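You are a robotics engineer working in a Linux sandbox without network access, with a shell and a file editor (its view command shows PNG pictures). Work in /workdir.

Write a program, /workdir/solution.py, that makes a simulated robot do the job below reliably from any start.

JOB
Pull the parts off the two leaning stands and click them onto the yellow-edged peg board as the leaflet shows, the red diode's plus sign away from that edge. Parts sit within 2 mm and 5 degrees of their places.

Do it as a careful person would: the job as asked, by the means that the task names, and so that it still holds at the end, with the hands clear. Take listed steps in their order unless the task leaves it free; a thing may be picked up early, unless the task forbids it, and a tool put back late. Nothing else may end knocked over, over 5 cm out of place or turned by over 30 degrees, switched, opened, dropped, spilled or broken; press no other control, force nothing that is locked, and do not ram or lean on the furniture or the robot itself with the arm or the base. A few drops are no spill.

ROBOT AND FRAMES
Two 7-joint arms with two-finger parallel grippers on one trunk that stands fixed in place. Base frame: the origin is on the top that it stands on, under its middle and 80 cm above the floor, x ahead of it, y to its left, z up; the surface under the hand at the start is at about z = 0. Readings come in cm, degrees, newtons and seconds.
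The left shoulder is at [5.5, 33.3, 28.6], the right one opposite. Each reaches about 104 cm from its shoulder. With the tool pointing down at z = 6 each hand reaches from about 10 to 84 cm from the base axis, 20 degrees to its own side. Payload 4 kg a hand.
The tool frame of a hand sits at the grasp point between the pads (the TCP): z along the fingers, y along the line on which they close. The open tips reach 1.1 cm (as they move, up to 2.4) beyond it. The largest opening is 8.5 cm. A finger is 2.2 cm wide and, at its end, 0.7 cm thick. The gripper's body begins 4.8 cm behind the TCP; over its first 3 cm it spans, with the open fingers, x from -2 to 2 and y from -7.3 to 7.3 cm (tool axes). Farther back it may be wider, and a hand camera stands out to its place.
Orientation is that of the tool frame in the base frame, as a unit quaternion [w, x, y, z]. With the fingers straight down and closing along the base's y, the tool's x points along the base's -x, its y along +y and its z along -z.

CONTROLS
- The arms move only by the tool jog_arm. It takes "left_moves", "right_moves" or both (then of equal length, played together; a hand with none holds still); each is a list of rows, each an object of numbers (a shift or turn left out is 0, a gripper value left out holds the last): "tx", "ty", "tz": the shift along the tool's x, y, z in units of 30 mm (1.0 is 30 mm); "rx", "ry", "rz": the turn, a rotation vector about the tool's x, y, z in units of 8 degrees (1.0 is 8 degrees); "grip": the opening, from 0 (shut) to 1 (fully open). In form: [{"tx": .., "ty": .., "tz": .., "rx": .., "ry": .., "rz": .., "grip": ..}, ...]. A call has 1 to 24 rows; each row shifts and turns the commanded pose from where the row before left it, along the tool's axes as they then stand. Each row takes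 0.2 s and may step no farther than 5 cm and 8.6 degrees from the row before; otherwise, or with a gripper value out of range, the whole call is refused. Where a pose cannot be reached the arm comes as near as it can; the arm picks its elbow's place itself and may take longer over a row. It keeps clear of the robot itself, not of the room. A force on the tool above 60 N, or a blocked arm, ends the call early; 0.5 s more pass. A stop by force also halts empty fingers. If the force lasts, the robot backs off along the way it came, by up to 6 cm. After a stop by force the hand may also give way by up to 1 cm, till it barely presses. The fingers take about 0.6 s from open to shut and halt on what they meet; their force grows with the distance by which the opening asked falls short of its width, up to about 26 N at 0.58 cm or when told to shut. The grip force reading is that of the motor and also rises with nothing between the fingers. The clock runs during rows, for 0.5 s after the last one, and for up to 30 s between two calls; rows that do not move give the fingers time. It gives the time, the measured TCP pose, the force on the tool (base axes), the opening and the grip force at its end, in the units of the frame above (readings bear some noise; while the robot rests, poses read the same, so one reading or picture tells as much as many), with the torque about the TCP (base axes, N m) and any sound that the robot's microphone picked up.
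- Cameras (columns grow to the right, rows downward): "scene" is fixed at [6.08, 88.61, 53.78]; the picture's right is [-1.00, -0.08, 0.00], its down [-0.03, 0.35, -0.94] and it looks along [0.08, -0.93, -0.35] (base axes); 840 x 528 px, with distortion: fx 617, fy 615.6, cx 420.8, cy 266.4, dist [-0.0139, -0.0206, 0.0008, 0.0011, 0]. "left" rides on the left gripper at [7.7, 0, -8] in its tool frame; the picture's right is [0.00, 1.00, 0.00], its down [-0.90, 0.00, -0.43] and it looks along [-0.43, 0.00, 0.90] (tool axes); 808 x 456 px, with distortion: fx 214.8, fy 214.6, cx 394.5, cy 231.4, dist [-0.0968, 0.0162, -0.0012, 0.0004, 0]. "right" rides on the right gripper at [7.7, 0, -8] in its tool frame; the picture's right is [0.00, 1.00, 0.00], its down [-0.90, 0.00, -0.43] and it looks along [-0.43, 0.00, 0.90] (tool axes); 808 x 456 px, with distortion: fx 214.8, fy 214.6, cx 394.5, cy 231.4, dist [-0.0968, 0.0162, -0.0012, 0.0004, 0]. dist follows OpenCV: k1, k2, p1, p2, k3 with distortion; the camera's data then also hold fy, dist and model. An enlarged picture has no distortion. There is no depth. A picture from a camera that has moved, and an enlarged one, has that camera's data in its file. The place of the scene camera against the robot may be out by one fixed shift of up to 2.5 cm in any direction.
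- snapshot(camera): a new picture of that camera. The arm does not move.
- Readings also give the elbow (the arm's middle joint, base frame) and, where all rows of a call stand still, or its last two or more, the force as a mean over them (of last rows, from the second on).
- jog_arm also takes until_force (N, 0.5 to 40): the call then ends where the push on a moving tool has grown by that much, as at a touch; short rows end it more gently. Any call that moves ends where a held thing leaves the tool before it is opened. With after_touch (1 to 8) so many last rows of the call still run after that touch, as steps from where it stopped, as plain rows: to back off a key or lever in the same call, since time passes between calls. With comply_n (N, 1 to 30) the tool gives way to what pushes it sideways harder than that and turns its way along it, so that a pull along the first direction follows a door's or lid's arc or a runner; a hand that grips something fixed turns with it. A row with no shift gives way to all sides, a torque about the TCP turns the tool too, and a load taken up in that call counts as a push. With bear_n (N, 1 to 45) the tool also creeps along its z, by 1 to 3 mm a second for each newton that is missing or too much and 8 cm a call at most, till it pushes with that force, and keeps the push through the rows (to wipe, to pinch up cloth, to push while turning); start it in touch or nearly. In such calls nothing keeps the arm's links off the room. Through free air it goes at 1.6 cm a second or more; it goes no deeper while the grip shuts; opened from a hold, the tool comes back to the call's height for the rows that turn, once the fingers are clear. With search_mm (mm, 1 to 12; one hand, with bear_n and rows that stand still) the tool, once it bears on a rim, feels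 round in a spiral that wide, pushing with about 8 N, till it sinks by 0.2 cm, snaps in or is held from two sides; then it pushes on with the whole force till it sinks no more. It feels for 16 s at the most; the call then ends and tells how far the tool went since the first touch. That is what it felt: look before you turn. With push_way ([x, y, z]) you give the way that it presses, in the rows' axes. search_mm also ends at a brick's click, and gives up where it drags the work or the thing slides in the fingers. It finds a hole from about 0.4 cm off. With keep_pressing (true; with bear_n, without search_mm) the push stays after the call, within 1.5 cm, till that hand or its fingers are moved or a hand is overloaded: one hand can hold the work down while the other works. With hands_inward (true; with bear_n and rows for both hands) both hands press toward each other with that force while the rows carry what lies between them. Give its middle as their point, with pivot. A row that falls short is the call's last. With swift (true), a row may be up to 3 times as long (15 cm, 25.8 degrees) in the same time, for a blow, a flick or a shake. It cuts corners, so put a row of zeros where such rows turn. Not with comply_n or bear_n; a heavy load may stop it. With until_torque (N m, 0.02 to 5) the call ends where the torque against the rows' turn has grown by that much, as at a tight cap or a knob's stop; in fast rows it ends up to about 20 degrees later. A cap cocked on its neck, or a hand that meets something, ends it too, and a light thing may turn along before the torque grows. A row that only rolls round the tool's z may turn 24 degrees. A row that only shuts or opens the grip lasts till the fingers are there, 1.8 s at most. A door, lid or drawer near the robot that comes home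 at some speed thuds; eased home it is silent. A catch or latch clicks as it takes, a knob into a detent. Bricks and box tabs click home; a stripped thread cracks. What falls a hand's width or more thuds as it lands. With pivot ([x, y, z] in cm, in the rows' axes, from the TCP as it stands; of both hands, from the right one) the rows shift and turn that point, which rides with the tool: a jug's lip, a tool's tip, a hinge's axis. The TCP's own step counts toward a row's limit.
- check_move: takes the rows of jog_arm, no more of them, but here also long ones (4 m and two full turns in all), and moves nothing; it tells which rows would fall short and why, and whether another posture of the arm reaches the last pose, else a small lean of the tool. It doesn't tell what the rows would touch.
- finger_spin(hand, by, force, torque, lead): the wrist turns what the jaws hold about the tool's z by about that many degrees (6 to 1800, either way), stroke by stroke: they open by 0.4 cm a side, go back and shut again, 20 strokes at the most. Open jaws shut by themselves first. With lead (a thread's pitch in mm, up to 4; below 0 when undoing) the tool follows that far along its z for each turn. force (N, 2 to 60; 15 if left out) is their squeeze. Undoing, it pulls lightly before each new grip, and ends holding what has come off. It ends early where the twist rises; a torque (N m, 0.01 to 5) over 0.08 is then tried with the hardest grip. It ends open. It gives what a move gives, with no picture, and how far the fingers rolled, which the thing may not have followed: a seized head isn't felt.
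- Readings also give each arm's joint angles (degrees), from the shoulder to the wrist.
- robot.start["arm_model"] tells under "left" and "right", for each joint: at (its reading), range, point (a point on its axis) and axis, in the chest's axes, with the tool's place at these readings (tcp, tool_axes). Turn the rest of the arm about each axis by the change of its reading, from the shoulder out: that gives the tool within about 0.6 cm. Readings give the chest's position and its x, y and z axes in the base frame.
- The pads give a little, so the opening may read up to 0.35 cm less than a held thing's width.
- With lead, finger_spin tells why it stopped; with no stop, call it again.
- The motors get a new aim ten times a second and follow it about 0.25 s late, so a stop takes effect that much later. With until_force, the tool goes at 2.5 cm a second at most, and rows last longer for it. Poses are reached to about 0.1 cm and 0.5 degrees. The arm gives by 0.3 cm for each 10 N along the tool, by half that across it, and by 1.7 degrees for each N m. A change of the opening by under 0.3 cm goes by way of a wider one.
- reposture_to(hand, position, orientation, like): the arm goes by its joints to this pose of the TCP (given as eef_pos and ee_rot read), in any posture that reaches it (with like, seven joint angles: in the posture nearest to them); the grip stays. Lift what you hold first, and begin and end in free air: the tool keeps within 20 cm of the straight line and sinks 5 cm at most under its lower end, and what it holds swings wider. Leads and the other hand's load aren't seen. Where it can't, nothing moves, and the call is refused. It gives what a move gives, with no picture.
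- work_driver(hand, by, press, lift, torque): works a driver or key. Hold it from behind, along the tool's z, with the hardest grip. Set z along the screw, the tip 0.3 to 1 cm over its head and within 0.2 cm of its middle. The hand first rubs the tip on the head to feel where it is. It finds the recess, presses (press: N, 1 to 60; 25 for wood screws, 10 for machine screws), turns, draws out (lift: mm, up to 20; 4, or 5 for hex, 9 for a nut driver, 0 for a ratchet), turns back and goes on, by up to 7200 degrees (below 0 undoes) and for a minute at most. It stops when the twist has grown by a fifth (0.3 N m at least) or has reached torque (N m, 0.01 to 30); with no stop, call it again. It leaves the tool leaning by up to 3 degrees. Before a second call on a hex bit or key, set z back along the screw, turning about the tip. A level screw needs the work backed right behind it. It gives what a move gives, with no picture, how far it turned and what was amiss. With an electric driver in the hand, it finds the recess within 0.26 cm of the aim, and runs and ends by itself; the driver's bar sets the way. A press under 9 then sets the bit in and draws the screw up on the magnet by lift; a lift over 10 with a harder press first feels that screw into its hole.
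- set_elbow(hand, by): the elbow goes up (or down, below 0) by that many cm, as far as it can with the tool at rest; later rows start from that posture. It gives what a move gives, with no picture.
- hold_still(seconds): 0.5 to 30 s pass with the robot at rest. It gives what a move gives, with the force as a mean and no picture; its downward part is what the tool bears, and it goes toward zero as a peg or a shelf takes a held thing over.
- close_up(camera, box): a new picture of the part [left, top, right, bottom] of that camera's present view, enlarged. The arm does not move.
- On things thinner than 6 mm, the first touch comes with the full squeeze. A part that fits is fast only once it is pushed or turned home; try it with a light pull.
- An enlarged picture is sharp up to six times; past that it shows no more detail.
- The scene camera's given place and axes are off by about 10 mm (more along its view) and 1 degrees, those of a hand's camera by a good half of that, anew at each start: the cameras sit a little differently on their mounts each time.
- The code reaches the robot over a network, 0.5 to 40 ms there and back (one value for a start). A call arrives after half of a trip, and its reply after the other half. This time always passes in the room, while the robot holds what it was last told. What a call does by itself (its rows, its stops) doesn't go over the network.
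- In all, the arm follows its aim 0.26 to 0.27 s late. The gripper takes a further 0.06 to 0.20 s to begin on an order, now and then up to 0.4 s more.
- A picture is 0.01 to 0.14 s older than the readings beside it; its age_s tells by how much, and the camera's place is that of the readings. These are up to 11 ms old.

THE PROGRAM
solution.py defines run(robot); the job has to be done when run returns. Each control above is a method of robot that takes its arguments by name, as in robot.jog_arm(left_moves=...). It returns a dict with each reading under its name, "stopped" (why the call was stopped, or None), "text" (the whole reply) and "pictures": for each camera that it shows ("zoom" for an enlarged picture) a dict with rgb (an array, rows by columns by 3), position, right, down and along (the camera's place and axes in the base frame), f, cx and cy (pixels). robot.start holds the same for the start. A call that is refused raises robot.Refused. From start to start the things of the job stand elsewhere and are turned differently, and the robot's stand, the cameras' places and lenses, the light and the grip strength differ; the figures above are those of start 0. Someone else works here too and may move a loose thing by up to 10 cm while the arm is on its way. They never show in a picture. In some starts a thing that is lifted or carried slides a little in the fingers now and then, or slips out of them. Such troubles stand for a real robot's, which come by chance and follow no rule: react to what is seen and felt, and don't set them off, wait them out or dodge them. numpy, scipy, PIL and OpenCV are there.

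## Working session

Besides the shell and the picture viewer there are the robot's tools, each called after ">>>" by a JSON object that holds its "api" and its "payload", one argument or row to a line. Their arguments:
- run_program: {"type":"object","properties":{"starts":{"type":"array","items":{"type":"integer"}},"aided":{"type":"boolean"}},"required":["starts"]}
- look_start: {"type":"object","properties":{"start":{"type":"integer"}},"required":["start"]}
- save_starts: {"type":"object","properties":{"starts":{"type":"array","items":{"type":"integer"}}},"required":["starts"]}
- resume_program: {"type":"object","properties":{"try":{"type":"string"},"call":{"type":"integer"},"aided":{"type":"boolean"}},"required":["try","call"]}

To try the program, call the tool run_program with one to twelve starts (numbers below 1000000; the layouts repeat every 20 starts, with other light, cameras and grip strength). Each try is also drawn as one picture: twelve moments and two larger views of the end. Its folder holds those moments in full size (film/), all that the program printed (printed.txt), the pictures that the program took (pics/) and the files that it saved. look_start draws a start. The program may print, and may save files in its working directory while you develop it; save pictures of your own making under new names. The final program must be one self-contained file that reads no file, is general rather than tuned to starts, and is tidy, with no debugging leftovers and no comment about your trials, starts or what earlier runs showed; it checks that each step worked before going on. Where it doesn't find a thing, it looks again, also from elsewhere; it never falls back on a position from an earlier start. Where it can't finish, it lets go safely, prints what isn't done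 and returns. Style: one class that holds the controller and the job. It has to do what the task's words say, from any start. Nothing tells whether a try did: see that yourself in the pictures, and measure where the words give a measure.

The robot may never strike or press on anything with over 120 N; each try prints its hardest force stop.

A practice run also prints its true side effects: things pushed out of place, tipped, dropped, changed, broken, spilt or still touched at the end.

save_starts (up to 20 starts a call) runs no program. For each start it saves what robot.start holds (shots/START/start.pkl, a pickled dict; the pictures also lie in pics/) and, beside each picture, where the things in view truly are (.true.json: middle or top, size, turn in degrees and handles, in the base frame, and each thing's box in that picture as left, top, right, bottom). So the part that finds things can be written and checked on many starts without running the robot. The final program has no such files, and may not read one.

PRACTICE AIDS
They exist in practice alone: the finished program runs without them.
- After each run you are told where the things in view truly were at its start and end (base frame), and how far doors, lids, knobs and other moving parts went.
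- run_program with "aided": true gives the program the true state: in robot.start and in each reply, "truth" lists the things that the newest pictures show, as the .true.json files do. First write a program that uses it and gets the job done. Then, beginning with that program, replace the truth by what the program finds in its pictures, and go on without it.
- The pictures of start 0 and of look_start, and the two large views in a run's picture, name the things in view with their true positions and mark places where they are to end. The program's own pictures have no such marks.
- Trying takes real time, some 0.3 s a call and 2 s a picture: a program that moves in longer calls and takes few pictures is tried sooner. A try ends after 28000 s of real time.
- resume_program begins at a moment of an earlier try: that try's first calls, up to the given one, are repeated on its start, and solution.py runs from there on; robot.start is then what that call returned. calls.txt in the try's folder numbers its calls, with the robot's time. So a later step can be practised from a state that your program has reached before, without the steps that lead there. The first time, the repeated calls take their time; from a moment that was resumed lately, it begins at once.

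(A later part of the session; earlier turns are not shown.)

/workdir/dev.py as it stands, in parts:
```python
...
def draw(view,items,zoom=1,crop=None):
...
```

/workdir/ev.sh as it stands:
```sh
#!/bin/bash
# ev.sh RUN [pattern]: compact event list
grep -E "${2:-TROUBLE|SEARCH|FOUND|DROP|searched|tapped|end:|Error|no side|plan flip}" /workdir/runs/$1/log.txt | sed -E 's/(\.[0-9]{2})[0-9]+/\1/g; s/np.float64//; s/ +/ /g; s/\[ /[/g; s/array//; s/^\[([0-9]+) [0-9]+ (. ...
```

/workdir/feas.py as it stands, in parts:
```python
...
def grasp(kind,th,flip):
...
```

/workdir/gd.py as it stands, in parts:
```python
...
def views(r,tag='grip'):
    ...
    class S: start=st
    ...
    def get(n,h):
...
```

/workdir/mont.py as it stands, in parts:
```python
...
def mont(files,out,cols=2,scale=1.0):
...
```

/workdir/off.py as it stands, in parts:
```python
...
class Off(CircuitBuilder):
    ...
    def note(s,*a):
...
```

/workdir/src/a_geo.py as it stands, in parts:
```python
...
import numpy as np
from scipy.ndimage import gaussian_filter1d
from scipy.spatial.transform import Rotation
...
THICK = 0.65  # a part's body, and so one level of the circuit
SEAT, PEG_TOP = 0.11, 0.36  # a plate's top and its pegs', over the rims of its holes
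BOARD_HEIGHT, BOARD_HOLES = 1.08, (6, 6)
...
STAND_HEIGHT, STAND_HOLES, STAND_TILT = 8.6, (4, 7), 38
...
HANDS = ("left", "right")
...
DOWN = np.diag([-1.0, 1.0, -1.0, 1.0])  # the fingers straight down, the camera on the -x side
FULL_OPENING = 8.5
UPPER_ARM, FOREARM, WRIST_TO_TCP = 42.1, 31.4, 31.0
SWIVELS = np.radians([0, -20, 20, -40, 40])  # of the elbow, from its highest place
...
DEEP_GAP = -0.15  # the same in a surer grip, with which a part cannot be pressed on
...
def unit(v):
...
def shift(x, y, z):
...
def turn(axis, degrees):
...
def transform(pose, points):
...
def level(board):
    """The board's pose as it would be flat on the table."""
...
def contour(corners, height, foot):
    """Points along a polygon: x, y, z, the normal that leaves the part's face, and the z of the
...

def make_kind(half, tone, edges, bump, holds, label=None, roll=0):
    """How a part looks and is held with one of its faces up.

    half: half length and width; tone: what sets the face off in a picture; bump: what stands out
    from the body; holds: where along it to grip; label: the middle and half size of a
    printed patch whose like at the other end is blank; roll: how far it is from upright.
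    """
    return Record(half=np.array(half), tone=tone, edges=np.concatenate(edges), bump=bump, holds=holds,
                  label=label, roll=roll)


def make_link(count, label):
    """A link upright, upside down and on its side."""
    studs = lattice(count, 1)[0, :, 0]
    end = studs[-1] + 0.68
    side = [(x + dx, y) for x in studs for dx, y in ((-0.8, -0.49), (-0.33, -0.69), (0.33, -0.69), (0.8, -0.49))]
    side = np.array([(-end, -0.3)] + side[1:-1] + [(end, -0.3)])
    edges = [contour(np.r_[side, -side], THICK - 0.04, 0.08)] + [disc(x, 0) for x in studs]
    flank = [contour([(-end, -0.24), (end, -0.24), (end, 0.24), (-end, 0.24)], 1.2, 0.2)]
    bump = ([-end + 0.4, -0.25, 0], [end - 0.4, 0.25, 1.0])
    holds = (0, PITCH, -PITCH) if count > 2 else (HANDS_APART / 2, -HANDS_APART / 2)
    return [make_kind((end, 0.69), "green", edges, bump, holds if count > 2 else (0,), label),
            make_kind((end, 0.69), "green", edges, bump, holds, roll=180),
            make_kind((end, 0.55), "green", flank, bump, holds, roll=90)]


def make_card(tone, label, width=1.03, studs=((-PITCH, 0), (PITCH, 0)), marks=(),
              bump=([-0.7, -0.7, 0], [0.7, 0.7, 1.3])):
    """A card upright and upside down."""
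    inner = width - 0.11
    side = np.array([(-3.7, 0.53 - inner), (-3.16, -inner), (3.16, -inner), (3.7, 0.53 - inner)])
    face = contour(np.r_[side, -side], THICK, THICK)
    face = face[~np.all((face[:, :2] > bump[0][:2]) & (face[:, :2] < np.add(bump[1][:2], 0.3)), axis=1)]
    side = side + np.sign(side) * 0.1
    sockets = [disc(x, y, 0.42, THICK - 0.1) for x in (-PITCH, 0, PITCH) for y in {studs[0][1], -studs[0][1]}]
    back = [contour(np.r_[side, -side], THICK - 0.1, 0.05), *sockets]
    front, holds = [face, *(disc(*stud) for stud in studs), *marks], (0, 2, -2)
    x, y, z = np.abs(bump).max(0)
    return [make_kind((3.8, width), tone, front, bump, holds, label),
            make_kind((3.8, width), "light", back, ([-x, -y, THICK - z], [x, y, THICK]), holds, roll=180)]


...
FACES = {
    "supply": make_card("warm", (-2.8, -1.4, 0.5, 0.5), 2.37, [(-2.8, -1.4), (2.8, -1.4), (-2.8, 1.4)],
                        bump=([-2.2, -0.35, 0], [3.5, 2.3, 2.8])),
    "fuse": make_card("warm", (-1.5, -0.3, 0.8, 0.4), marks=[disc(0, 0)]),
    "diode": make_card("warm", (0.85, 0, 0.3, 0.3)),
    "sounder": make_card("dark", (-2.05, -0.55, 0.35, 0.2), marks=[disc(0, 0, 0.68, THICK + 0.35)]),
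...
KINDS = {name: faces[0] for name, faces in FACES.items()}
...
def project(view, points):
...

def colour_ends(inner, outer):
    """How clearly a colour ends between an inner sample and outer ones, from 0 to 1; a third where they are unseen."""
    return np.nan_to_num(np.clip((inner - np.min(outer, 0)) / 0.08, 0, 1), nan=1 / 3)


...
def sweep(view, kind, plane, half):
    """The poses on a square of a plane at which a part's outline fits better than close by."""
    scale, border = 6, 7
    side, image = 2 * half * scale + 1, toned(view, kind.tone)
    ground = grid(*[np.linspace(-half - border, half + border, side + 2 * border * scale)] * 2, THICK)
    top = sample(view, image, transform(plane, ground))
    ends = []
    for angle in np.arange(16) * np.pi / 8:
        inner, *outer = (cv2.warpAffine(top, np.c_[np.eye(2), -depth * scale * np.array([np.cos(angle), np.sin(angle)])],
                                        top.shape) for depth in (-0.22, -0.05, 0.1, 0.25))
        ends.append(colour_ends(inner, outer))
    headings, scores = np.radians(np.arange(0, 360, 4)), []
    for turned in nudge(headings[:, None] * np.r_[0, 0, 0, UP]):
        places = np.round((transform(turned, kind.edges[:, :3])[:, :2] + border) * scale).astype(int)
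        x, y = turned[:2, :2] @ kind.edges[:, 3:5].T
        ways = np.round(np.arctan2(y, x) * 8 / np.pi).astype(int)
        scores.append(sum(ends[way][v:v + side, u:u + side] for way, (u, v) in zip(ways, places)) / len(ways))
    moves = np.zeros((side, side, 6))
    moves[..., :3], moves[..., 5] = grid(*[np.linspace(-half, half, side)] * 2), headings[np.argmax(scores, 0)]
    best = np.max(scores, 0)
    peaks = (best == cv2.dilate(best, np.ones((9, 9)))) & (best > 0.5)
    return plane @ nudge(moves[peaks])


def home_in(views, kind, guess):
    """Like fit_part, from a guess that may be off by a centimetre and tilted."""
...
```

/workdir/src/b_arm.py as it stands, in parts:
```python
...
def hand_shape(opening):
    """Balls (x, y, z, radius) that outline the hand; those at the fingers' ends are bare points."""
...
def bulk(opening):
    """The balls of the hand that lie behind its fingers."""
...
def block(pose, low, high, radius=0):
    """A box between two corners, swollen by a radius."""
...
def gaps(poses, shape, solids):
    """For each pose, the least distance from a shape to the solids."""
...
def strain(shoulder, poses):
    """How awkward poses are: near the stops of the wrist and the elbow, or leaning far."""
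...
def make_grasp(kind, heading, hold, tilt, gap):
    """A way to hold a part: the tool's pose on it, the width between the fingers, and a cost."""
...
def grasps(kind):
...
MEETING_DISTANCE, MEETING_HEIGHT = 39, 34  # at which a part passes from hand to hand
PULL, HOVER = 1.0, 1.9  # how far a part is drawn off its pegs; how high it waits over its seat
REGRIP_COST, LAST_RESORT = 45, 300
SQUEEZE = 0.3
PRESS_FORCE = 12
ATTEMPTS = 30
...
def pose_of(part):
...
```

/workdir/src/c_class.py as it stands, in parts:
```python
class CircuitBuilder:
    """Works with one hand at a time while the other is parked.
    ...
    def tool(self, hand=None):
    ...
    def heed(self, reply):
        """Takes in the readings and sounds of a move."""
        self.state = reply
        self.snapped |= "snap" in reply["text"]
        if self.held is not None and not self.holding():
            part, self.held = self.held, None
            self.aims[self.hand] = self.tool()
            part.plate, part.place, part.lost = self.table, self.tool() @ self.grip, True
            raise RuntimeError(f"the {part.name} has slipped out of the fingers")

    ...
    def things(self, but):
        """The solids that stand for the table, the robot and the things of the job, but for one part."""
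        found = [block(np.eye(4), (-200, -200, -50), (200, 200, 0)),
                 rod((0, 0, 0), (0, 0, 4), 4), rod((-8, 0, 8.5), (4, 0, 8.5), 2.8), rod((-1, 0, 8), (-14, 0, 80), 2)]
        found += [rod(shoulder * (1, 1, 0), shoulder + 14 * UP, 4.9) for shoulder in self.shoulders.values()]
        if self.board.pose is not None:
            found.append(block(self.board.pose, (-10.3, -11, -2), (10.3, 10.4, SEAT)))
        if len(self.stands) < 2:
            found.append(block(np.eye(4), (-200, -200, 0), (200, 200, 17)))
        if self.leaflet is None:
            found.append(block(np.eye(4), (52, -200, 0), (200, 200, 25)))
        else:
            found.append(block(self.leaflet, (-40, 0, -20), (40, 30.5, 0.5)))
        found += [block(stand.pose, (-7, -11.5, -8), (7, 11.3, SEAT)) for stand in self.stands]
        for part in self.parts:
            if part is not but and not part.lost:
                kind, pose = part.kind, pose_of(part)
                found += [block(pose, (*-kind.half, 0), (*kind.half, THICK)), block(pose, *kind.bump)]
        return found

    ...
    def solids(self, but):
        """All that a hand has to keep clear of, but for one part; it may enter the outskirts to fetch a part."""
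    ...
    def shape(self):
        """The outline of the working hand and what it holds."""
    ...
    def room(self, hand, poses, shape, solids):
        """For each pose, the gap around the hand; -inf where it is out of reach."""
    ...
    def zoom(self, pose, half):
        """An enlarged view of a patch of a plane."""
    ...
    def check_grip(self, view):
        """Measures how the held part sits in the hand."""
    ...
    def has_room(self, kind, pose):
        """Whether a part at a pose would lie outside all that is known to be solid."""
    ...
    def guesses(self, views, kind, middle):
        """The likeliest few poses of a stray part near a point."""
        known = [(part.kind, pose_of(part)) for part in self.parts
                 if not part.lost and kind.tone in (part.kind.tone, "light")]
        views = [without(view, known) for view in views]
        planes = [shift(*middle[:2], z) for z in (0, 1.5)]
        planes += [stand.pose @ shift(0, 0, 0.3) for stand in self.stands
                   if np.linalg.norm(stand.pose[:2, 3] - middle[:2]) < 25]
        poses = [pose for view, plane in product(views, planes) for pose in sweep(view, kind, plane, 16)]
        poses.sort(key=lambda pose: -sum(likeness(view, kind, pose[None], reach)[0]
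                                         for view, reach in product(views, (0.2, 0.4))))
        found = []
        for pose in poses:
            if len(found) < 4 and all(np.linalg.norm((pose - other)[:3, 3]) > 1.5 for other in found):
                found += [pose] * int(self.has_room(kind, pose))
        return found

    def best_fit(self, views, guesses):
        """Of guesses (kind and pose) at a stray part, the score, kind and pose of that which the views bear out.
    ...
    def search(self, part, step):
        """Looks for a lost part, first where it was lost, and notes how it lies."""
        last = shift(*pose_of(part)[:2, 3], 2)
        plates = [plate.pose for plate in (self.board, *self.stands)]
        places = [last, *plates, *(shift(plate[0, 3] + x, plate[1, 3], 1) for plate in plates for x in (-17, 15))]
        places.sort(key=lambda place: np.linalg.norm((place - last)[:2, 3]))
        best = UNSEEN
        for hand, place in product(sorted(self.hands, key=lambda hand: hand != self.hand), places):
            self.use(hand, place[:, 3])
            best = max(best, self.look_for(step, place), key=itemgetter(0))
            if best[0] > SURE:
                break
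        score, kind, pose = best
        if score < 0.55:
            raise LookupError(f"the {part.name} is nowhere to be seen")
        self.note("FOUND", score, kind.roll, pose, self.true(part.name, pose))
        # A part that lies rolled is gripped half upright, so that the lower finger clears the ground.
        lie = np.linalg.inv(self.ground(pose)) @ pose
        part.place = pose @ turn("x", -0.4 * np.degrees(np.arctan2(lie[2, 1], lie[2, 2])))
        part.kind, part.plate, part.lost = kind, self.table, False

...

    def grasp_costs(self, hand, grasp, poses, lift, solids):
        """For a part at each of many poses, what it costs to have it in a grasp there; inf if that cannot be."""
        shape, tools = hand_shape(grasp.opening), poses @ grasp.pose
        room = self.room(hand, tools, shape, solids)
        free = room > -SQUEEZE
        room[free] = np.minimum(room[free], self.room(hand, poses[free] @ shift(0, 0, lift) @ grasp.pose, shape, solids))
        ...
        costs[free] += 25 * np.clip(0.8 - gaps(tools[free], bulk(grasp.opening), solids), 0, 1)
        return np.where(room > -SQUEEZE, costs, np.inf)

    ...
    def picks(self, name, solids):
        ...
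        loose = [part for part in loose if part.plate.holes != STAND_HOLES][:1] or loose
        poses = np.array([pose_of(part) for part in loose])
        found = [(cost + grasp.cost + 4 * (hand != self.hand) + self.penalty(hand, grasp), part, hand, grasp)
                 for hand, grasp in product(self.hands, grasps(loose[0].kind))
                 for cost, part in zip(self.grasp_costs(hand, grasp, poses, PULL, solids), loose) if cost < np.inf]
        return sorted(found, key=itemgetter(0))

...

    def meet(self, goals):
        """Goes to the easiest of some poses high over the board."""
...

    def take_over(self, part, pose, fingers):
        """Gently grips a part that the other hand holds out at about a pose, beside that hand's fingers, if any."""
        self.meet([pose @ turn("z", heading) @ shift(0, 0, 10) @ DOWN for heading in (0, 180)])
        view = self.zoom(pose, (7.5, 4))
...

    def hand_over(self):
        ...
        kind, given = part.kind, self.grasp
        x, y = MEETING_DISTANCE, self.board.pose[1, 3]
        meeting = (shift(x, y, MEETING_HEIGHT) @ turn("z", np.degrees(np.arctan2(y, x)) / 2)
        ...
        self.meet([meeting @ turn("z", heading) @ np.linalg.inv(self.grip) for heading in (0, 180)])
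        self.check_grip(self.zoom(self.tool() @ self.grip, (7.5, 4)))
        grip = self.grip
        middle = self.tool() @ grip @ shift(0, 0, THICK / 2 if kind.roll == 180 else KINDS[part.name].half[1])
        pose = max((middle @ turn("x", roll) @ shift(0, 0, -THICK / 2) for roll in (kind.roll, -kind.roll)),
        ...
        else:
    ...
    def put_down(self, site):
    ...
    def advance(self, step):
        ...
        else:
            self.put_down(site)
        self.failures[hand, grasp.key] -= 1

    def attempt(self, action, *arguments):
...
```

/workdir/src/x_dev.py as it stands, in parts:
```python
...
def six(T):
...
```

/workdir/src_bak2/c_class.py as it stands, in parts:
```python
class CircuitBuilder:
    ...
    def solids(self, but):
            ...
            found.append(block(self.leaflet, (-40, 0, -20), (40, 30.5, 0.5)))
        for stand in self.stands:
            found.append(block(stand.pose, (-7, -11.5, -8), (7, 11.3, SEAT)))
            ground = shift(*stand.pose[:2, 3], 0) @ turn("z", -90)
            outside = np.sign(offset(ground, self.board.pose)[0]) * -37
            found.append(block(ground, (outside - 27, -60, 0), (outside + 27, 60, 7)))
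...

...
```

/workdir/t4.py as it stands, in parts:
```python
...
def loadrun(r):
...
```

View /workdir/v/a.png

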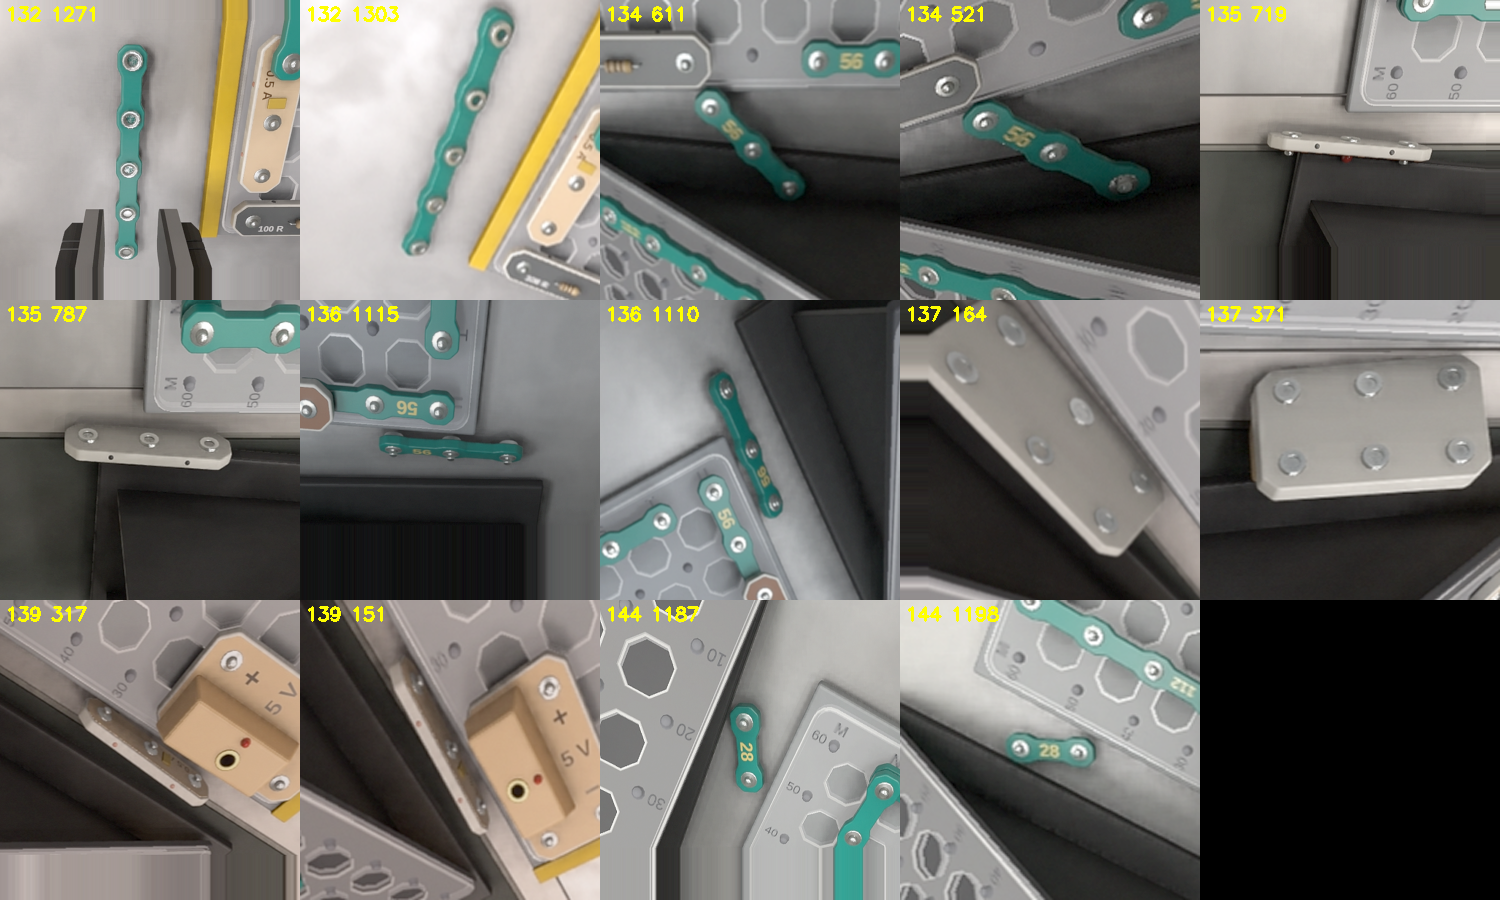

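```bash
cd /workdir && awk -F'[][ ]+' '$2>=1118' runs/036_start132/log.txt | grep -E "TROUBLE|FOUND|plan|handover|closed|grip|pressed|searched|down|check " | sed -E 's/(\.[0-9]{2})[0-9]+/\1/g; s/ +/ /g; s/\[ /[/g; s/^\[([0-9]+) [0-9]+ (.)\]/\1\2/; s/RuntimeError//; s/np.float64//' | cut -c1-130 | awk '{k=$0; sub(/^[^ ]+ /,"",k); if (c[k]++<1) print}' | head -50; echo; ./ev.sh 036_start132 "slipped|DROP" 60 | head -20; grep -c "does not" runs/036*/log.txt | tr '\n' ' '
```

```text
1118l FOUND 0.71 90 [33.92 7.72 2.05 121.3 8.25 -1.5 ] None
1118l plan flip 4 right (180, 0, 0)
1130r check long link [-0.01 -0.11 0.01 -0.04 -0.34 -0.57] 0.95
1135r closed 1.05 1.1 [0.0, -0.4, -0.3]
1142r grip [0.01 -0.05 0.05 0.24 -3.65 0.28] 0.96
1147l handover 0 [39.09 8.32 34.45 7.98 -0.38 -45.24] 0.02 -2.67
1150l check long link [-0.01 0.04 -0.01 -0.04 -0.13 0.05] 0.72
1155l closed 1.38 1.38 [-0.1, 0.3, 0.3]
1159l plan ('long link', 1, 4, 1, 90) 104 left (180, (-2.67), 0) [39.08 8.34 34.41 8.11 -0.44 -45.28] [20. 3. 0. -90. 0. 0.]
1164l grip [0.14 -0.04 0.09 -0.04 -1.09 0.41] 0.91
1167l down [-0.09 0.03 0.38 0.13 -0.11 -0.08]
1169l plan ('long link', 1, 4, 1, 90) 2 left (180, 0, 0) [20. 3. 0. -90. 0. 0.] 
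1173l check long link [-0.16 -0.09 0.3 0.09 -0.62 0.01] 0.79
1178l closed 1.37 1.38 [0.3, -0.1, 0.5]
1188l grip [0.16 -0.05 0.15 0.94 0. 0.52] 0.87
1193l pressed [0. 0.03 0.76 -0.08 0.08 -0.23] [-0.4, 0.2, -0.1] False
1194l searched [-1.12 -0.31 0.04 0.06 0.98 -2.98] [0.4, -0.4, 1.3] False
1195l TROUBLE ('the long link does not go into its seat')
1214l plan ('long link', 1, 4, 1, 90) 41 left (180, 0, 0) [19.91 3.16 0.3 -89.99 -0.62 0.09] 
1222l grip [0.05 -0.06 0.14 0.21 7.03 0.31] 0.91
1227l pressed [-0.11 -0.02 0.61 -0.09 0.27 -0.07] [-5.4, -3.3, 0.0] False
1228l searched [-0.88 0.65 -0.09 -0.08 -0.99 3.03] [-0.1, 0.1, 1.1] False
1248l plan ('long link', 1, 4, 1, 90) 52 left (180, 0, 0) [19.91 3.16 0.3 -89.99 -0.62 0.09] [20. 2.89 0. -90. 0. 0. ]
1253l grip [0.04 -0.05 0.36 0.56 13.99 1.63] 0.92
1256l down [-0.05 -0.01 0.54 -0.2 -0.07 0.22]
1258l plan ('long link', 1, 4, 1, 90) 5 right (0, 0, 0) [20. 2.89 0. -90. 0. 0. ] 
1271r check long link [-0.29 0.08 0.33 0.14 0.56 -1.18] 0.79
1279r closed 1.4 1.38 [1.2, 1.0, 0.1]
1283r TROUBLE ('the long link has slipped out of the fingers')
1318r FOUND 0.88 180 [21. 4.11 0.25 92.85 0.07 30.99] None
1318r TROUBLE ('no long link can be brought to its seat')

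100r TROUBLE RuntimeError('the supply has slipped out of the
149r TROUBLE RuntimeError('the supply has slipped out of the
267r DROP supply [19.94 5.31 5.6 89.77 -0.07 -0.11]
382r DROP sounder [26.09 20.93 14.65 0.28 -33.18 0.37]
383r TROUBLE RuntimeError('the sounder has slipped out of th
551l DROP long link [41.4 6.74 7.8 77.73 -1.68 -5.77]
552l TROUBLE RuntimeError('the long link has slipped out of 
630l DROP medium link [31.84 -8.64 14.36 9.07 -38.23 -0.96]
631l TROUBLE RuntimeError('the medium link has slipped out o
719l DROP medium link [29.65 -11.72 13.86 8.78 -37.98 -0.84]
720l TROUBLE RuntimeError('the medium link has slipped out o
1074l DROP long link [33.92 7.75 11.04 129.91 4.9 -8.24]
1075l TROUBLE RuntimeError('the long link has slipped out of
1283r TROUBLE RuntimeError('the long link has slipped out of
runs/036_start132/log.txt:6 runs/036_start133/log.txt:0 runs/036_start134/log.txt:0 runs/036_start135/log.txt:0 runs/036_start136/log.txt:4 runs/036_start137/log.txt:0 runs/036_start138/log.txt:0 runs/036_start139/log.txt:0 runs/036_start141/log.txt:0 runs/036_start144/log.txt:0 
```

```bash
cd /workdir && cat > t34.py <<'E'
from gd import *
ims=[]
for s,n,h,si in((136,1110,'l',1),(134,521,'r',1),(135,719,'l',0),(144,1198,'r',1)):
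    r='036_start%d'%s;get,lines,calls=views(r);L=loadrun(r);v=get(n,h);S=L['stands'][si]
    G=shift(*S[:2,3],0)@turn('z',six(S)[3]);im=(255*(v.rgb[...,::-1]/255.)**.5).astype(np.uint8);im=np.ascontiguousarray(im)
    def ln(P,c):
        px=project(v,P);ok=(transform(np.linalg.inv(v.pose),P)[:,2]>3)
        for p in px[ok]:
            if abs(p).max()<5000: cv2.circle(im,tuple(p.round().astype(int)),1,c,-1)
    t=np.linspace(-12,12,25)
    for sx in(1,-1):
        ln(transform(G,np.c_[0*t+7*sx,t,0*t]),(0,0,255));ln(transform(G,np.c_[0*t+5*sx,t,0*t+.5]),(0,255,255));ln(transform(S,np.c_[0*t+7*sx,t,0*t]),(255,0,0))
    k=min(780/im.shape[1],450/im.shape[0]);ims.append(cv2.resize(im,None,fx=k,fy=k))
mont(ims,'v/a.png',2)
E
python t34.py
```

```text
(no output)
```

View /workdir/v/a.png

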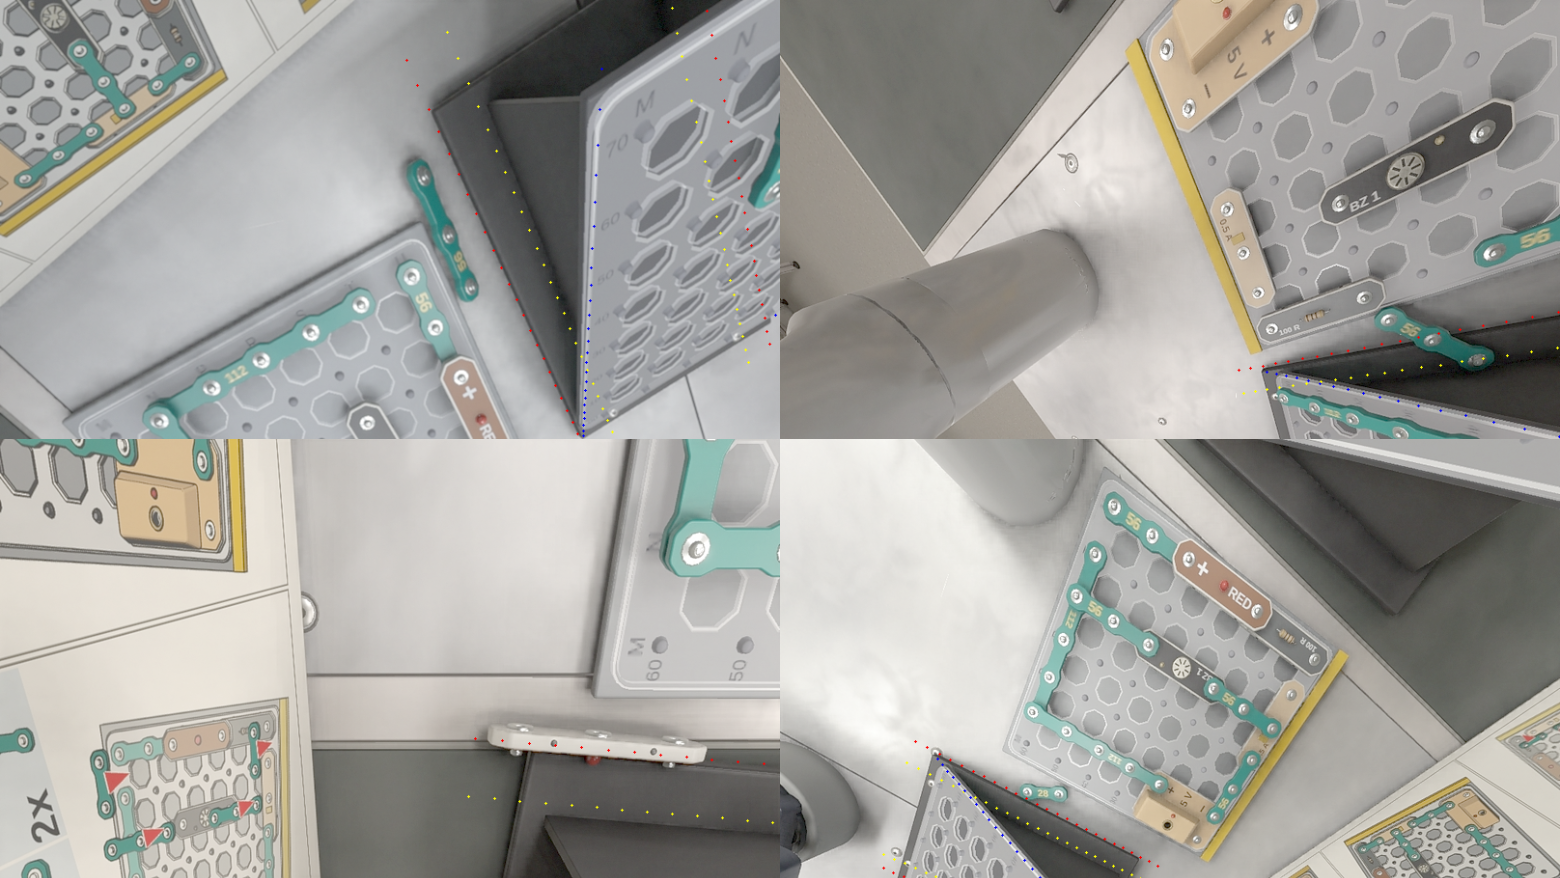

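```bash
cd /workdir && python - <<'E'
p='src/c_class.py';s=open(p).read()
def rep(a,b):
    global s
    assert s.count(a)==1,(a,s.count(a))
    s=s.replace(a,b)
rep('''        found += [block(stand.pose, (-7, -11.5, -8), (7, 11.3, SEAT)) for stand in self.stands]
''','''        for stand in self.stands:
            found += [block(stand.pose, (-7, -11.5, -1.3), (7, 11.3, SEAT)), block(stand.pose, (-4.7, -11, -8), (4.7, 11, 0)),
                      block(level(stand.pose), (-7, -10.2, -2), (7, 10.2, 0.5 - BOARD_HEIGHT))]
''')
open(p,'w').write(s)
E
cat > t35.py <<'E'
from gd import *
import re
def world(s,name):
    r='036_start%d'%s;L=loadrun(r)
    class S: start=L['start'];Refused=KeyError
    b=CircuitBuilder(S);b.note=lambda *a:None;b.hands=HANDS;b.board.pose=L['board'];b.stands=[Record(pose=p,holes=STAND_HOLES) for p in L['stands']];b.leaflet=L['leaflet']
    n0=[int(l[1:].split()[0]) for l in open('runs/%s/log.txt'%r) if 'DROP' in l][-1]
    v=[v for v in L['views'] if v.n>n0][0];b.board.pose=v.board
    b.parts=[Record(name=n,kind=KINDS[n],plate=b.table,place=p,lost=False,fast=True) for n,p in v.parts]
    b.failures=Counter();return b
def P(x,y,z,a,b,c): return shift(x,y,z)@turn('z',a)@turn('y',b)@turn('x',c)
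if __name__=='__main__':
  for s,name,f,pose in ((136,'medium link',0,P(42.97,-4.49,.57,-4.64,.09,25)),(144,'short link',0,P(18.18,13.07,.11,30.12,-1,-7)),(132,'long link',1,P(21,4.11,.25,92.85,0,19)),(134,'medium link',0,P(31.3,18.4,1.1,-50,12,0))):
    b=world(s,name);k=FACES[name][f];so=b.solids(None);out=[]
    for hand,g in product(HANDS,grasps(k)):
        T=np.array([pose@g.pose,pose@shift(0,0,1)@g.pose]);out.append((round(b.room(hand,T,hand_shape(g.opening),so).min(),2),hand[0],g.key))
    print(s,b.has_room(k,pose),[(float(a),h,k) for a,h,k in sorted(out,reverse=True)[:4]])
E
python t35.py
```

```text
136 True [(-1.78, 'r', (270, 0, -42)), (-1.78, 'l', (270, 0, -42)), (-2.05, 'r', (90, 0, 46)), (-2.05, 'l', (90, 0, 46))]
144 True [(-0.58, 'r', (0, 0, 46)), (-0.58, 'l', (0, 0, 46)), (-0.65, 'r', (270, 0, -12)), (-0.65, 'r', (90, 0, 12))]
132 True [(-0.45, 'r', (180, 2.8, 12)), (-0.45, 'r', (180, 2.8, 0)), (-0.45, 'r', (180, 2.8, -12)), (-0.45, 'r', (180, 0, 12))]
134 True [(-0.13, 'r', (180, -2.8, 46)), (-0.14, 'r', (0, -2.8, -42)), (-0.15, 'r', (180, -2.8, 36)), (-0.15, 'r', (0, -2.8, -36))]
```

```bash
cd /workdir && grep -hE "FOUND" runs/036*/log.txt runs/031*/log.txt | awk '$6==180{printf "%.2f ", $5}'; echo; cat > t36.py <<'E'
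from t35 import *
import dev
def looks(s,n0,n1):
    r='036_start%d'%s;get,lines,calls=views(r);out=[];prev=0
    for n,h,t in lines:
        if t.startswith('SEARCH') and n0<n<n1:
            ns=[c for c in calls if c<=n][-3:];pl=np.array(t[t.index('[')+1:t.index(']')].split(),float)
            out.append((n,pl[:3],[get(c,h) for c in ns]))
    return out
def free(on):
    g=dev.__dict__
    if 'ce0' not in g: g['ce0']=g['colour_ends'];g['gf0']=g['gaussian_filter1d']
    g['colour_ends']=(lambda i,o:np.nan_to_num(np.clip(np.abs(i-np.array(o)).max(0)/.08,0,1),nan=1/3)) if on else g['ce0']
    g['gaussian_filter1d']=(lambda *a,**k:-np.abs(g['gf0'](*a,**k))) if on else g['gf0']
if __name__=='__main__':
  for s,name,f,n0,n1,poses in ((137,'supply',1,96,215,[P(29.7,17.8,2.3,h,0,r) for h in(0,) for r in(0,20,-20)]),
                               (135,'diode',1,640,800,[P(32.7,43.2,1.1,-5,0,r) for r in(60,85)]),
                               (139,'fuse',0,131,320,[P(29.9,17.4,1.1,-3,0,r) for r in(70,95)])):
    for n,pl,V in looks(s,n0,n1):
        if np.linalg.norm(pl[:2]-poses[0][:2,3])>13: continue
        o=[]
        for on in (0,1)[:f+1]:
            free(on);p,sc=max((home_in(V,FACES[name][f],p) for p in poses),key=lambda x:x[1]);o+=[six(p).round(1),round(sc,2)]
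        free(0);print(s,n,*o,[round(float(unit(v.pose[:3,3]-p[:3,3])@p[:3,2]),2) for v in V])
E
time python t36.py
```

```text
0.76 0.79 0.88 0.56 0.85 0.93 0.75 0.56 0.56 0.56 0.57 0.56 0.56 0.58 0.82 0.88 0.90 0.82 0.83 0.80 0.77 0.82 0.93 0.85 0.75 0.76 0.91 0.85 0.72 0.90 0.71 0.81 0.76 0.81 0.90 0.75 0.79 0.78 0.88 0.89 
137 116 [29.6 18.   2.9 -0.3  2.3 11.2] 0.28 [ 29.8  17.2   1.    2.9  -3.6 -13.1] 0.51 [0.93, 0.79, 0.82]
137 133 [29.8 17.7  2.9 -2.8  4.3 41. ] 0.3 [29.8 16.9  2.6  3.9 -0.1 65.8] 0.51 [0.73, 0.63, 0.3]
137 148 [29.5 19.5  3.9  4.1 -2.8 -6.3] 0.31 [ 29.4  17.3   1.9  -1.6 -10.7  45.1] 0.42 [0.54, 0.58, 0.76]
135 669 [32.9 42.2  1.1 -5.7 -1.4 23.5] 0.34 [32.6 42.5  0.6  5.  13.7  6.6] 0.41 [0.95, 0.85, 0.98]
135 698 [ 32.4  42.3   0.8  -6.7  -4.1 145.5] 0.27 [ 32.1  42.1   0.4  -6.7   6.3 154.8] 0.35 [-0.81, -0.56, -0.9]
135 778 [ 33.4  42.8   1.2  -1.9  -7.7 119.4] 0.31 [ 33.3  42.8   1.1  11.9  -8.8 134.7] 0.51 [-0.58, -0.76, -0.88]
139 151 [30.1 17.8  1.  -2.8 -2.3 57.7] 0.11 [0.52, 0.46, 0.77]
139 181 [  28.3   14.4    2.3   -2.     8.9 -171.7] 0.29 [-0.83, -0.66, -0.96]
139 226 [29.9 17.6  1.2 -3.4 -0.5 85.5] 0.14 [0.41, 0.08, 0.34]
real	1m26.491s
user	1m12.272s
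sys	0m17.419s
```

```bash
cd /workdir && cat > t37.py <<'E'
from t36 import *
ims=[]
for s,n0,name,f,p in((137,116,'supply',1,P(29.7,17.5,2.6,3,0,25)),(135,669,'diode',1,P(32.7,43.2,1.1,-5,0,80))):
    n,pl,V=looks(s,n0-1,n0+1)[0];k=FACES[name][f];KINDS['x']=k
    for v in V:
        v2=Record(**{**vars(v),'rgb':(255*(v.rgb/255.)**.7).astype(np.uint8)})
        im=draw(v2,[('x',p)],3,50);q=min(500/im.shape[1],400/im.shape[0]);ims.append(cv2.resize(im,None,fx=q,fy=q))
mont(ims,'v/a.png',3)
E
python t37.py
```

```text
(no output)
```

View /workdir/v/a.png

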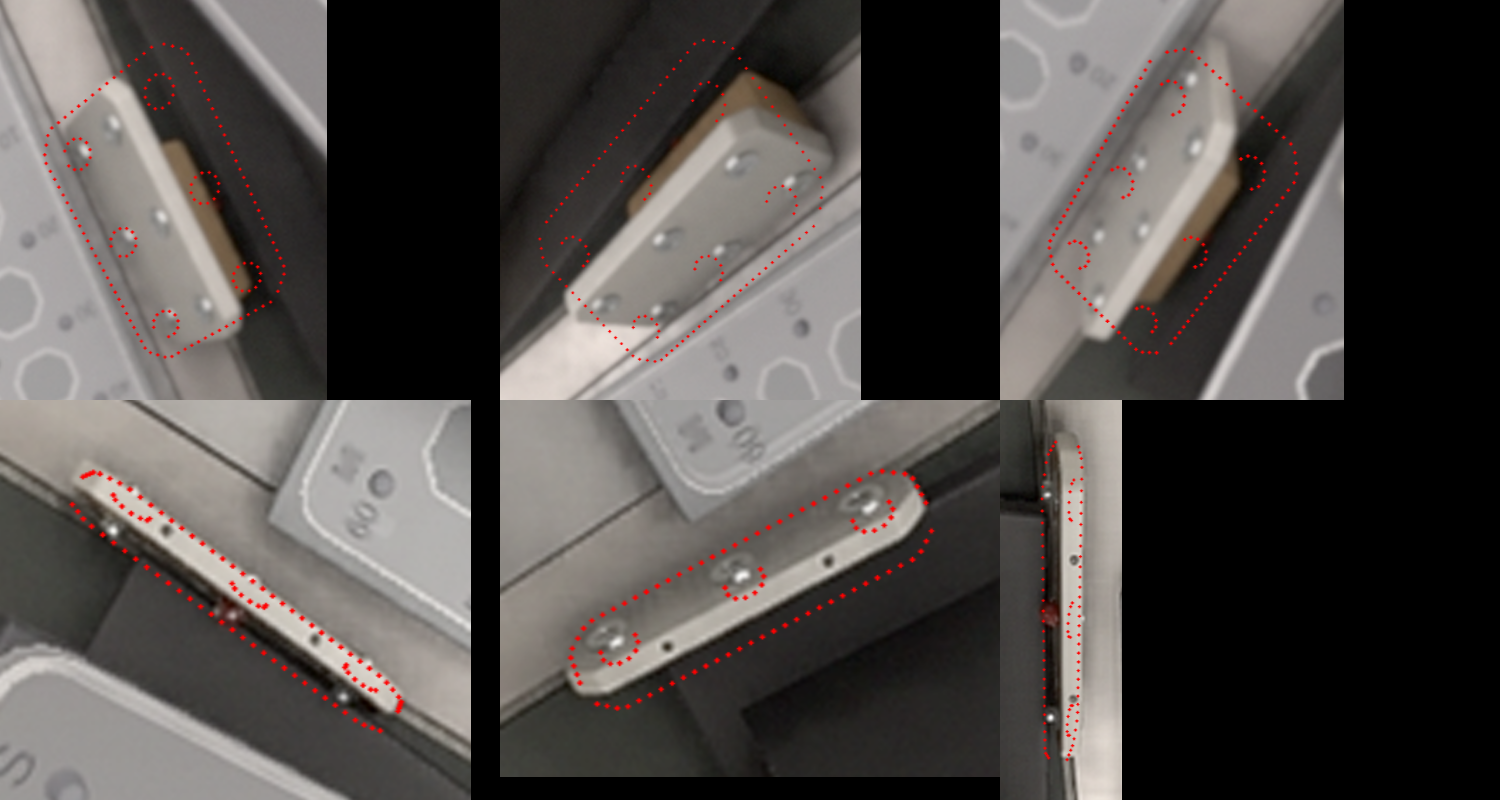

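```bash
cd /workdir && python - <<'E'
def rep(a,b):
    global s
    assert s.count(a)==1,(a,s.count(a))
    s=s.replace(a,b)
p='src/a_geo.py';s=open(p).read()
rep("def make_kind(half, tone, edges, bump, holds, label=None, roll=0):","def make_kind(half, tone, edges, bump, holds, label=None, roll=0, axis=THICK / 2):")
rep("roll: how far it is from upright.\n","roll: how far it is from upright;\n    axis: the height of the line about which it is rolled.\n")
rep("label=label, roll=roll)","label=label, roll=roll, axis=axis)")
rep("flank, bump, holds, roll=90)]","flank, bump, holds, roll=90, axis=0.69)]")
rep('"""A card upright and upside down."""','"""A card upright, upside down and on edge; on edge, it is reckoned from 2 cm under its top."""')
rep('''    x, y, z = np.abs(bump).max(0)
''','''    flank = contour([(-3.8, -0.27), (3.8, -0.27), (3.8, 0.27), (-3.8, 0.27)], 2.06, 2.06)
    flank[:, [2, 5]] -= np.maximum(np.abs(flank[:, :1]) - 3.25, 0)
    ends = [flank[flank[:, 3] != 0]] * 5  # weighted up, for they alone tell the flank from a long bright line
    x, y, z = np.abs(bump).max(0)
''')
rep('''[x, y, THICK]), holds, roll=180)]''','''[x, y, THICK]), holds, roll=180),
            make_kind((3.8, 0.55), "light", [flank, *ends], ([-3, -0.3, 2.06 - 2 * width], [3, 0.3, 2.06]),
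                      holds if z < 2 else (), roll=90, axis=2.06 - width)]''')
rep("side + 2 * border * scale)] * 2, THICK)","side + 2 * border * scale)] * 2,\n                  np.median(kind.edges[:, 2]))")
open(p,'w').write(s)
p='src/c_class.py';s=open(p).read()
rep("planes = [shift(*middle[:2], z) for z in (0, 1.5)]","planes = [shift(*middle[:2], z - kind.bump[0][2]) for z in (0, 1.5)]")
rep("shift(0, 0, THICK / 2 if kind.roll == 180 else KINDS[part.name].half[1])","shift(0, 0, kind.axis)")
open(p,'w').write(s)
E
cat > t38.py <<'E'
from t36 import *
def trial(s,name,n0,n1,true,most=3):
    b=world(s,name);k=0
    for n,pl,V in looks(s,n0,n1):
        near=np.linalg.norm(pl[:2]-true[:2])<15
        if not near and most>0: continue
        t=time.time();o=[]
        for kind in FACES[name]:
            sc,_,p=b.best_fit(V,[(kind,p) for p in b.guesses(V,kind,pl)])
            o.append('%d: %.2f %s'%(kind.roll,sc,'' if p is None else six(p).round(0).astype(int)))
        print(s,n,*o,'%.0fs'%(time.time()-t),flush=True);k+=1
        if k>=abs(most): break
C={'a':[(137,'supply',96,230,(29.7,17.8),2),(135,'diode',640,800,(32.7,42.9),2)],'b':[(139,'fuse',131,320,(29.9,17.1),2),(134,'medium link',407,530,(31.2,18.4),2)]}
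for s,name,n0,n1,true,m in C[sys.argv[1]]: trial(s,name,n0,n1,np.array(true),m)
E
export OMP_NUM_THREADS=1 OPENBLAS_NUM_THREADS=1; (python t38.py a > f1.txt 2>&1 &); python t38.py b; sleep 15; cat f1.txt
```

```text
139 151 0: 0.24 [ 35  37  11 -76 -28  21] 180: 0.47 [30 18  2 -3  1  1] 90: 0.94 [ 30  17   0 177   1  -4] 32s
139 181 0: 0.37 [28 39  1  4  6  0] 180: 0.47 [ 25  42   1 -90   2  -2] 90: 0.97 [ 30  17   0 177   1   1] 36s
134 431 0: 0.64 [ 31  18   1 130  -1  -6] 180: 0.64 [ 31  18   1 130  -1  -6] 90: 0.39 [ 32  18   1 -48  -6 -12] 23s
134 446 0: 0.28 [ 31  19   1 136 -14  -4] 180: 0.28 [ 31  19   1 136 -14  -4] 90: 0.37 [ 43  19  18  62  30 -49] 19s
137 116 0: 0.41 [18  3  0 88  1  1] 180: 0.24 [ 30  18   2 -35  19  10] 90: 0.95 [30 17  3  3  0 -8] 35s
137 133 0: 0.41 [18 -1  1 88  2  2] 180: 0.30 [ 29  18   4   0 -10  41] 90: 0.86 [30 17  3  3 -2 -4] 38s
135 669 0: 0.24 [ 22  60   5 -42 -38   9] 180: 0.49 [22 42  1  1  5 14] 90: 0.89 [ 33  43   0 176   0  -8] 32s
```

```bash
cd /workdir && cat f1.txt | tail -1 && python - <<'E'
def rep(a,b):
    global s
    assert s.count(a)==1,(a,s.count(a))
    s=s.replace(a,b)
p='src/c_class.py';s=open(p).read()
# a tighter fit is allowed for parts that have strayed
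rep('''    def grasp_costs(self, hand, grasp, poses, lift, solids):''','''    def grasp_costs(self, hand, grasp, poses, lift, solids, squeeze=SQUEEZE):''')
rep("free = room > -SQUEEZE","free = room > -squeeze")
rep("return np.where(room > -SQUEEZE, costs, np.inf)","return np.where(room > -squeeze, costs, np.inf)")
rep('''        poses = np.array([pose_of(part) for part in loose])
''','''        poses = np.array([pose_of(part) for part in loose])
        squeeze = SQUEEZE if loose[0].plate.holes == STAND_HOLES else STRAY_SQUEEZE
''')
rep('''                 for cost, part in zip(self.grasp_costs(hand, grasp, poses, PULL, solids), loose) if cost < np.inf]''',
'''                 for cost, part in zip(self.grasp_costs(hand, grasp, poses, PULL, solids, squeeze), loose)
                 if cost < np.inf]''')
rep('''            self.put_down(site)
        self.failures''','''            self.put_down(site)
            part.lost = grasp.gap < 0 or self.failures.total() > 1  # after a flip or a failure, see anew how it lies
        self.failures''')
rep("if score < 0.55:\n            raise LookupError","if score < 0.6:\n            raise LookupError")
a=s.index('    def meet(self');b=s.index('    def take_over')
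s=s[:a]+'''    def meet(self, goals, costs=0):
        """Goes to the easiest of some poses high over the board."""
        self.parked.discard(self.hand)
        if not any(map(self.travel, goals[np.argsort(strain(self.shoulders[self.hand], goals) + costs)])):
            raise RuntimeError(f"the {self.hand} hand cannot meet the other one")

'''+s[b:]
rep('''self.meet([pose @ turn("z", heading) @ shift(0, 0, 10) @ DOWN for heading in (0, 180)])''','''self.meet(pose @ EITHER_WAY @ shift(0, 0, 10) @ DOWN)''')
a=s.index('        x, y = MEETING_DISTANCE');b=s.index('        self.check_grip(self.zoom(self.tool() @ self.grip, (7.5, 4)))')
s=s[:a]+'''        x, y, lean = MEETING_DISTANCE, self.board.pose[1, 3], np.sign(self.shoulders[taker][1]) * kind.roll / 2
        meeting = shift(x, y, MEETING_HEIGHT) @ turn("z", np.degrees(np.arctan2(y, x)) / 2)
        goals = meeting @ turn("x", lean) @ EITHER_WAY @ shift(0, 0, -kind.axis) @ np.linalg.inv(self.grip)
        awaited = make_grasp(KINDS[part.name], 0, 0, 0, DEEP_GAP)
        other = meeting @ turn("x", -lean) @ shift(0, 0, -THICK / 2) @ awaited.pose
        room = gaps(goals, bulk(given.width), [block(other, ball[:3], ball[:3], ball[3]) for ball in bulk(awaited.opening)])
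        self.note("meeting room", room)
        self.meet(goals, 20 * np.clip(0.5 - room, 0, None))
'''+s[b:]
open(p,'w').write(s)
p='src/b_arm.py';s=open(p).read()
rep("SQUEEZE = 0.3\n","SQUEEZE, STRAY_SQUEEZE = 0.3, 1.0  # how far the hand's generous outline may overlap its surroundings in a grasp\n")
open(p,'w').write(s)
p='src/a_geo.py';s=open(p).read()
rep("FULL_OPENING = 8.5\n","EITHER_WAY = np.array([np.eye(4), np.diag([-1.0, -1.0, 1.0, 1.0])])  # as it is, and turned end for end\nFULL_OPENING = 8.5\n")
open(p,'w').write(s)
E
cat > t39.py <<'E'
from t36 import *
# false finds of the on-edge face where no card stands on edge
for s,name,n0,n1,skip in {'a':[(134,'fuse',407,700,0)],'b':[(144,'supply',100,1200,0),(136,'fuse',100,1200,0)]}[sys.argv[1]]:
    b=world(s,name);o=[]
    for n,pl,V in looks(s,n0,n1)[:9 if s==134 else 4]:
        kind=FACES[name][2];sc,_,p=b.best_fit(V,[(kind,p) for p in b.guesses(V,kind,pl)])
        o.append('%.2f%s'%(sc,'' if p is None or sc<.55 else six(p).round(0).astype(int)))
    print(s,name,*o,flush=True)
E
export OMP_NUM_THREADS=1 OPENBLAS_NUM_THREADS=1; (python t39.py a > f1.txt 2>&1 &); python t39.py b; sleep 15; cat f1.txt
```

```text
135 698 0: 0.33 [18 64  0  2  3  3] 180: 0.39 [ 35  47  16 -95  -3  59] 90: 0.45 [ 20  43   1 -18  -6 -14] 29s
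144 supply 0.41 0.51 0.42 0.41
136 fuse 0.57[ 23  23   2  -2 -34  13] 0.56[ 24  22   1 171   7 -22] 0.00 0.00
```

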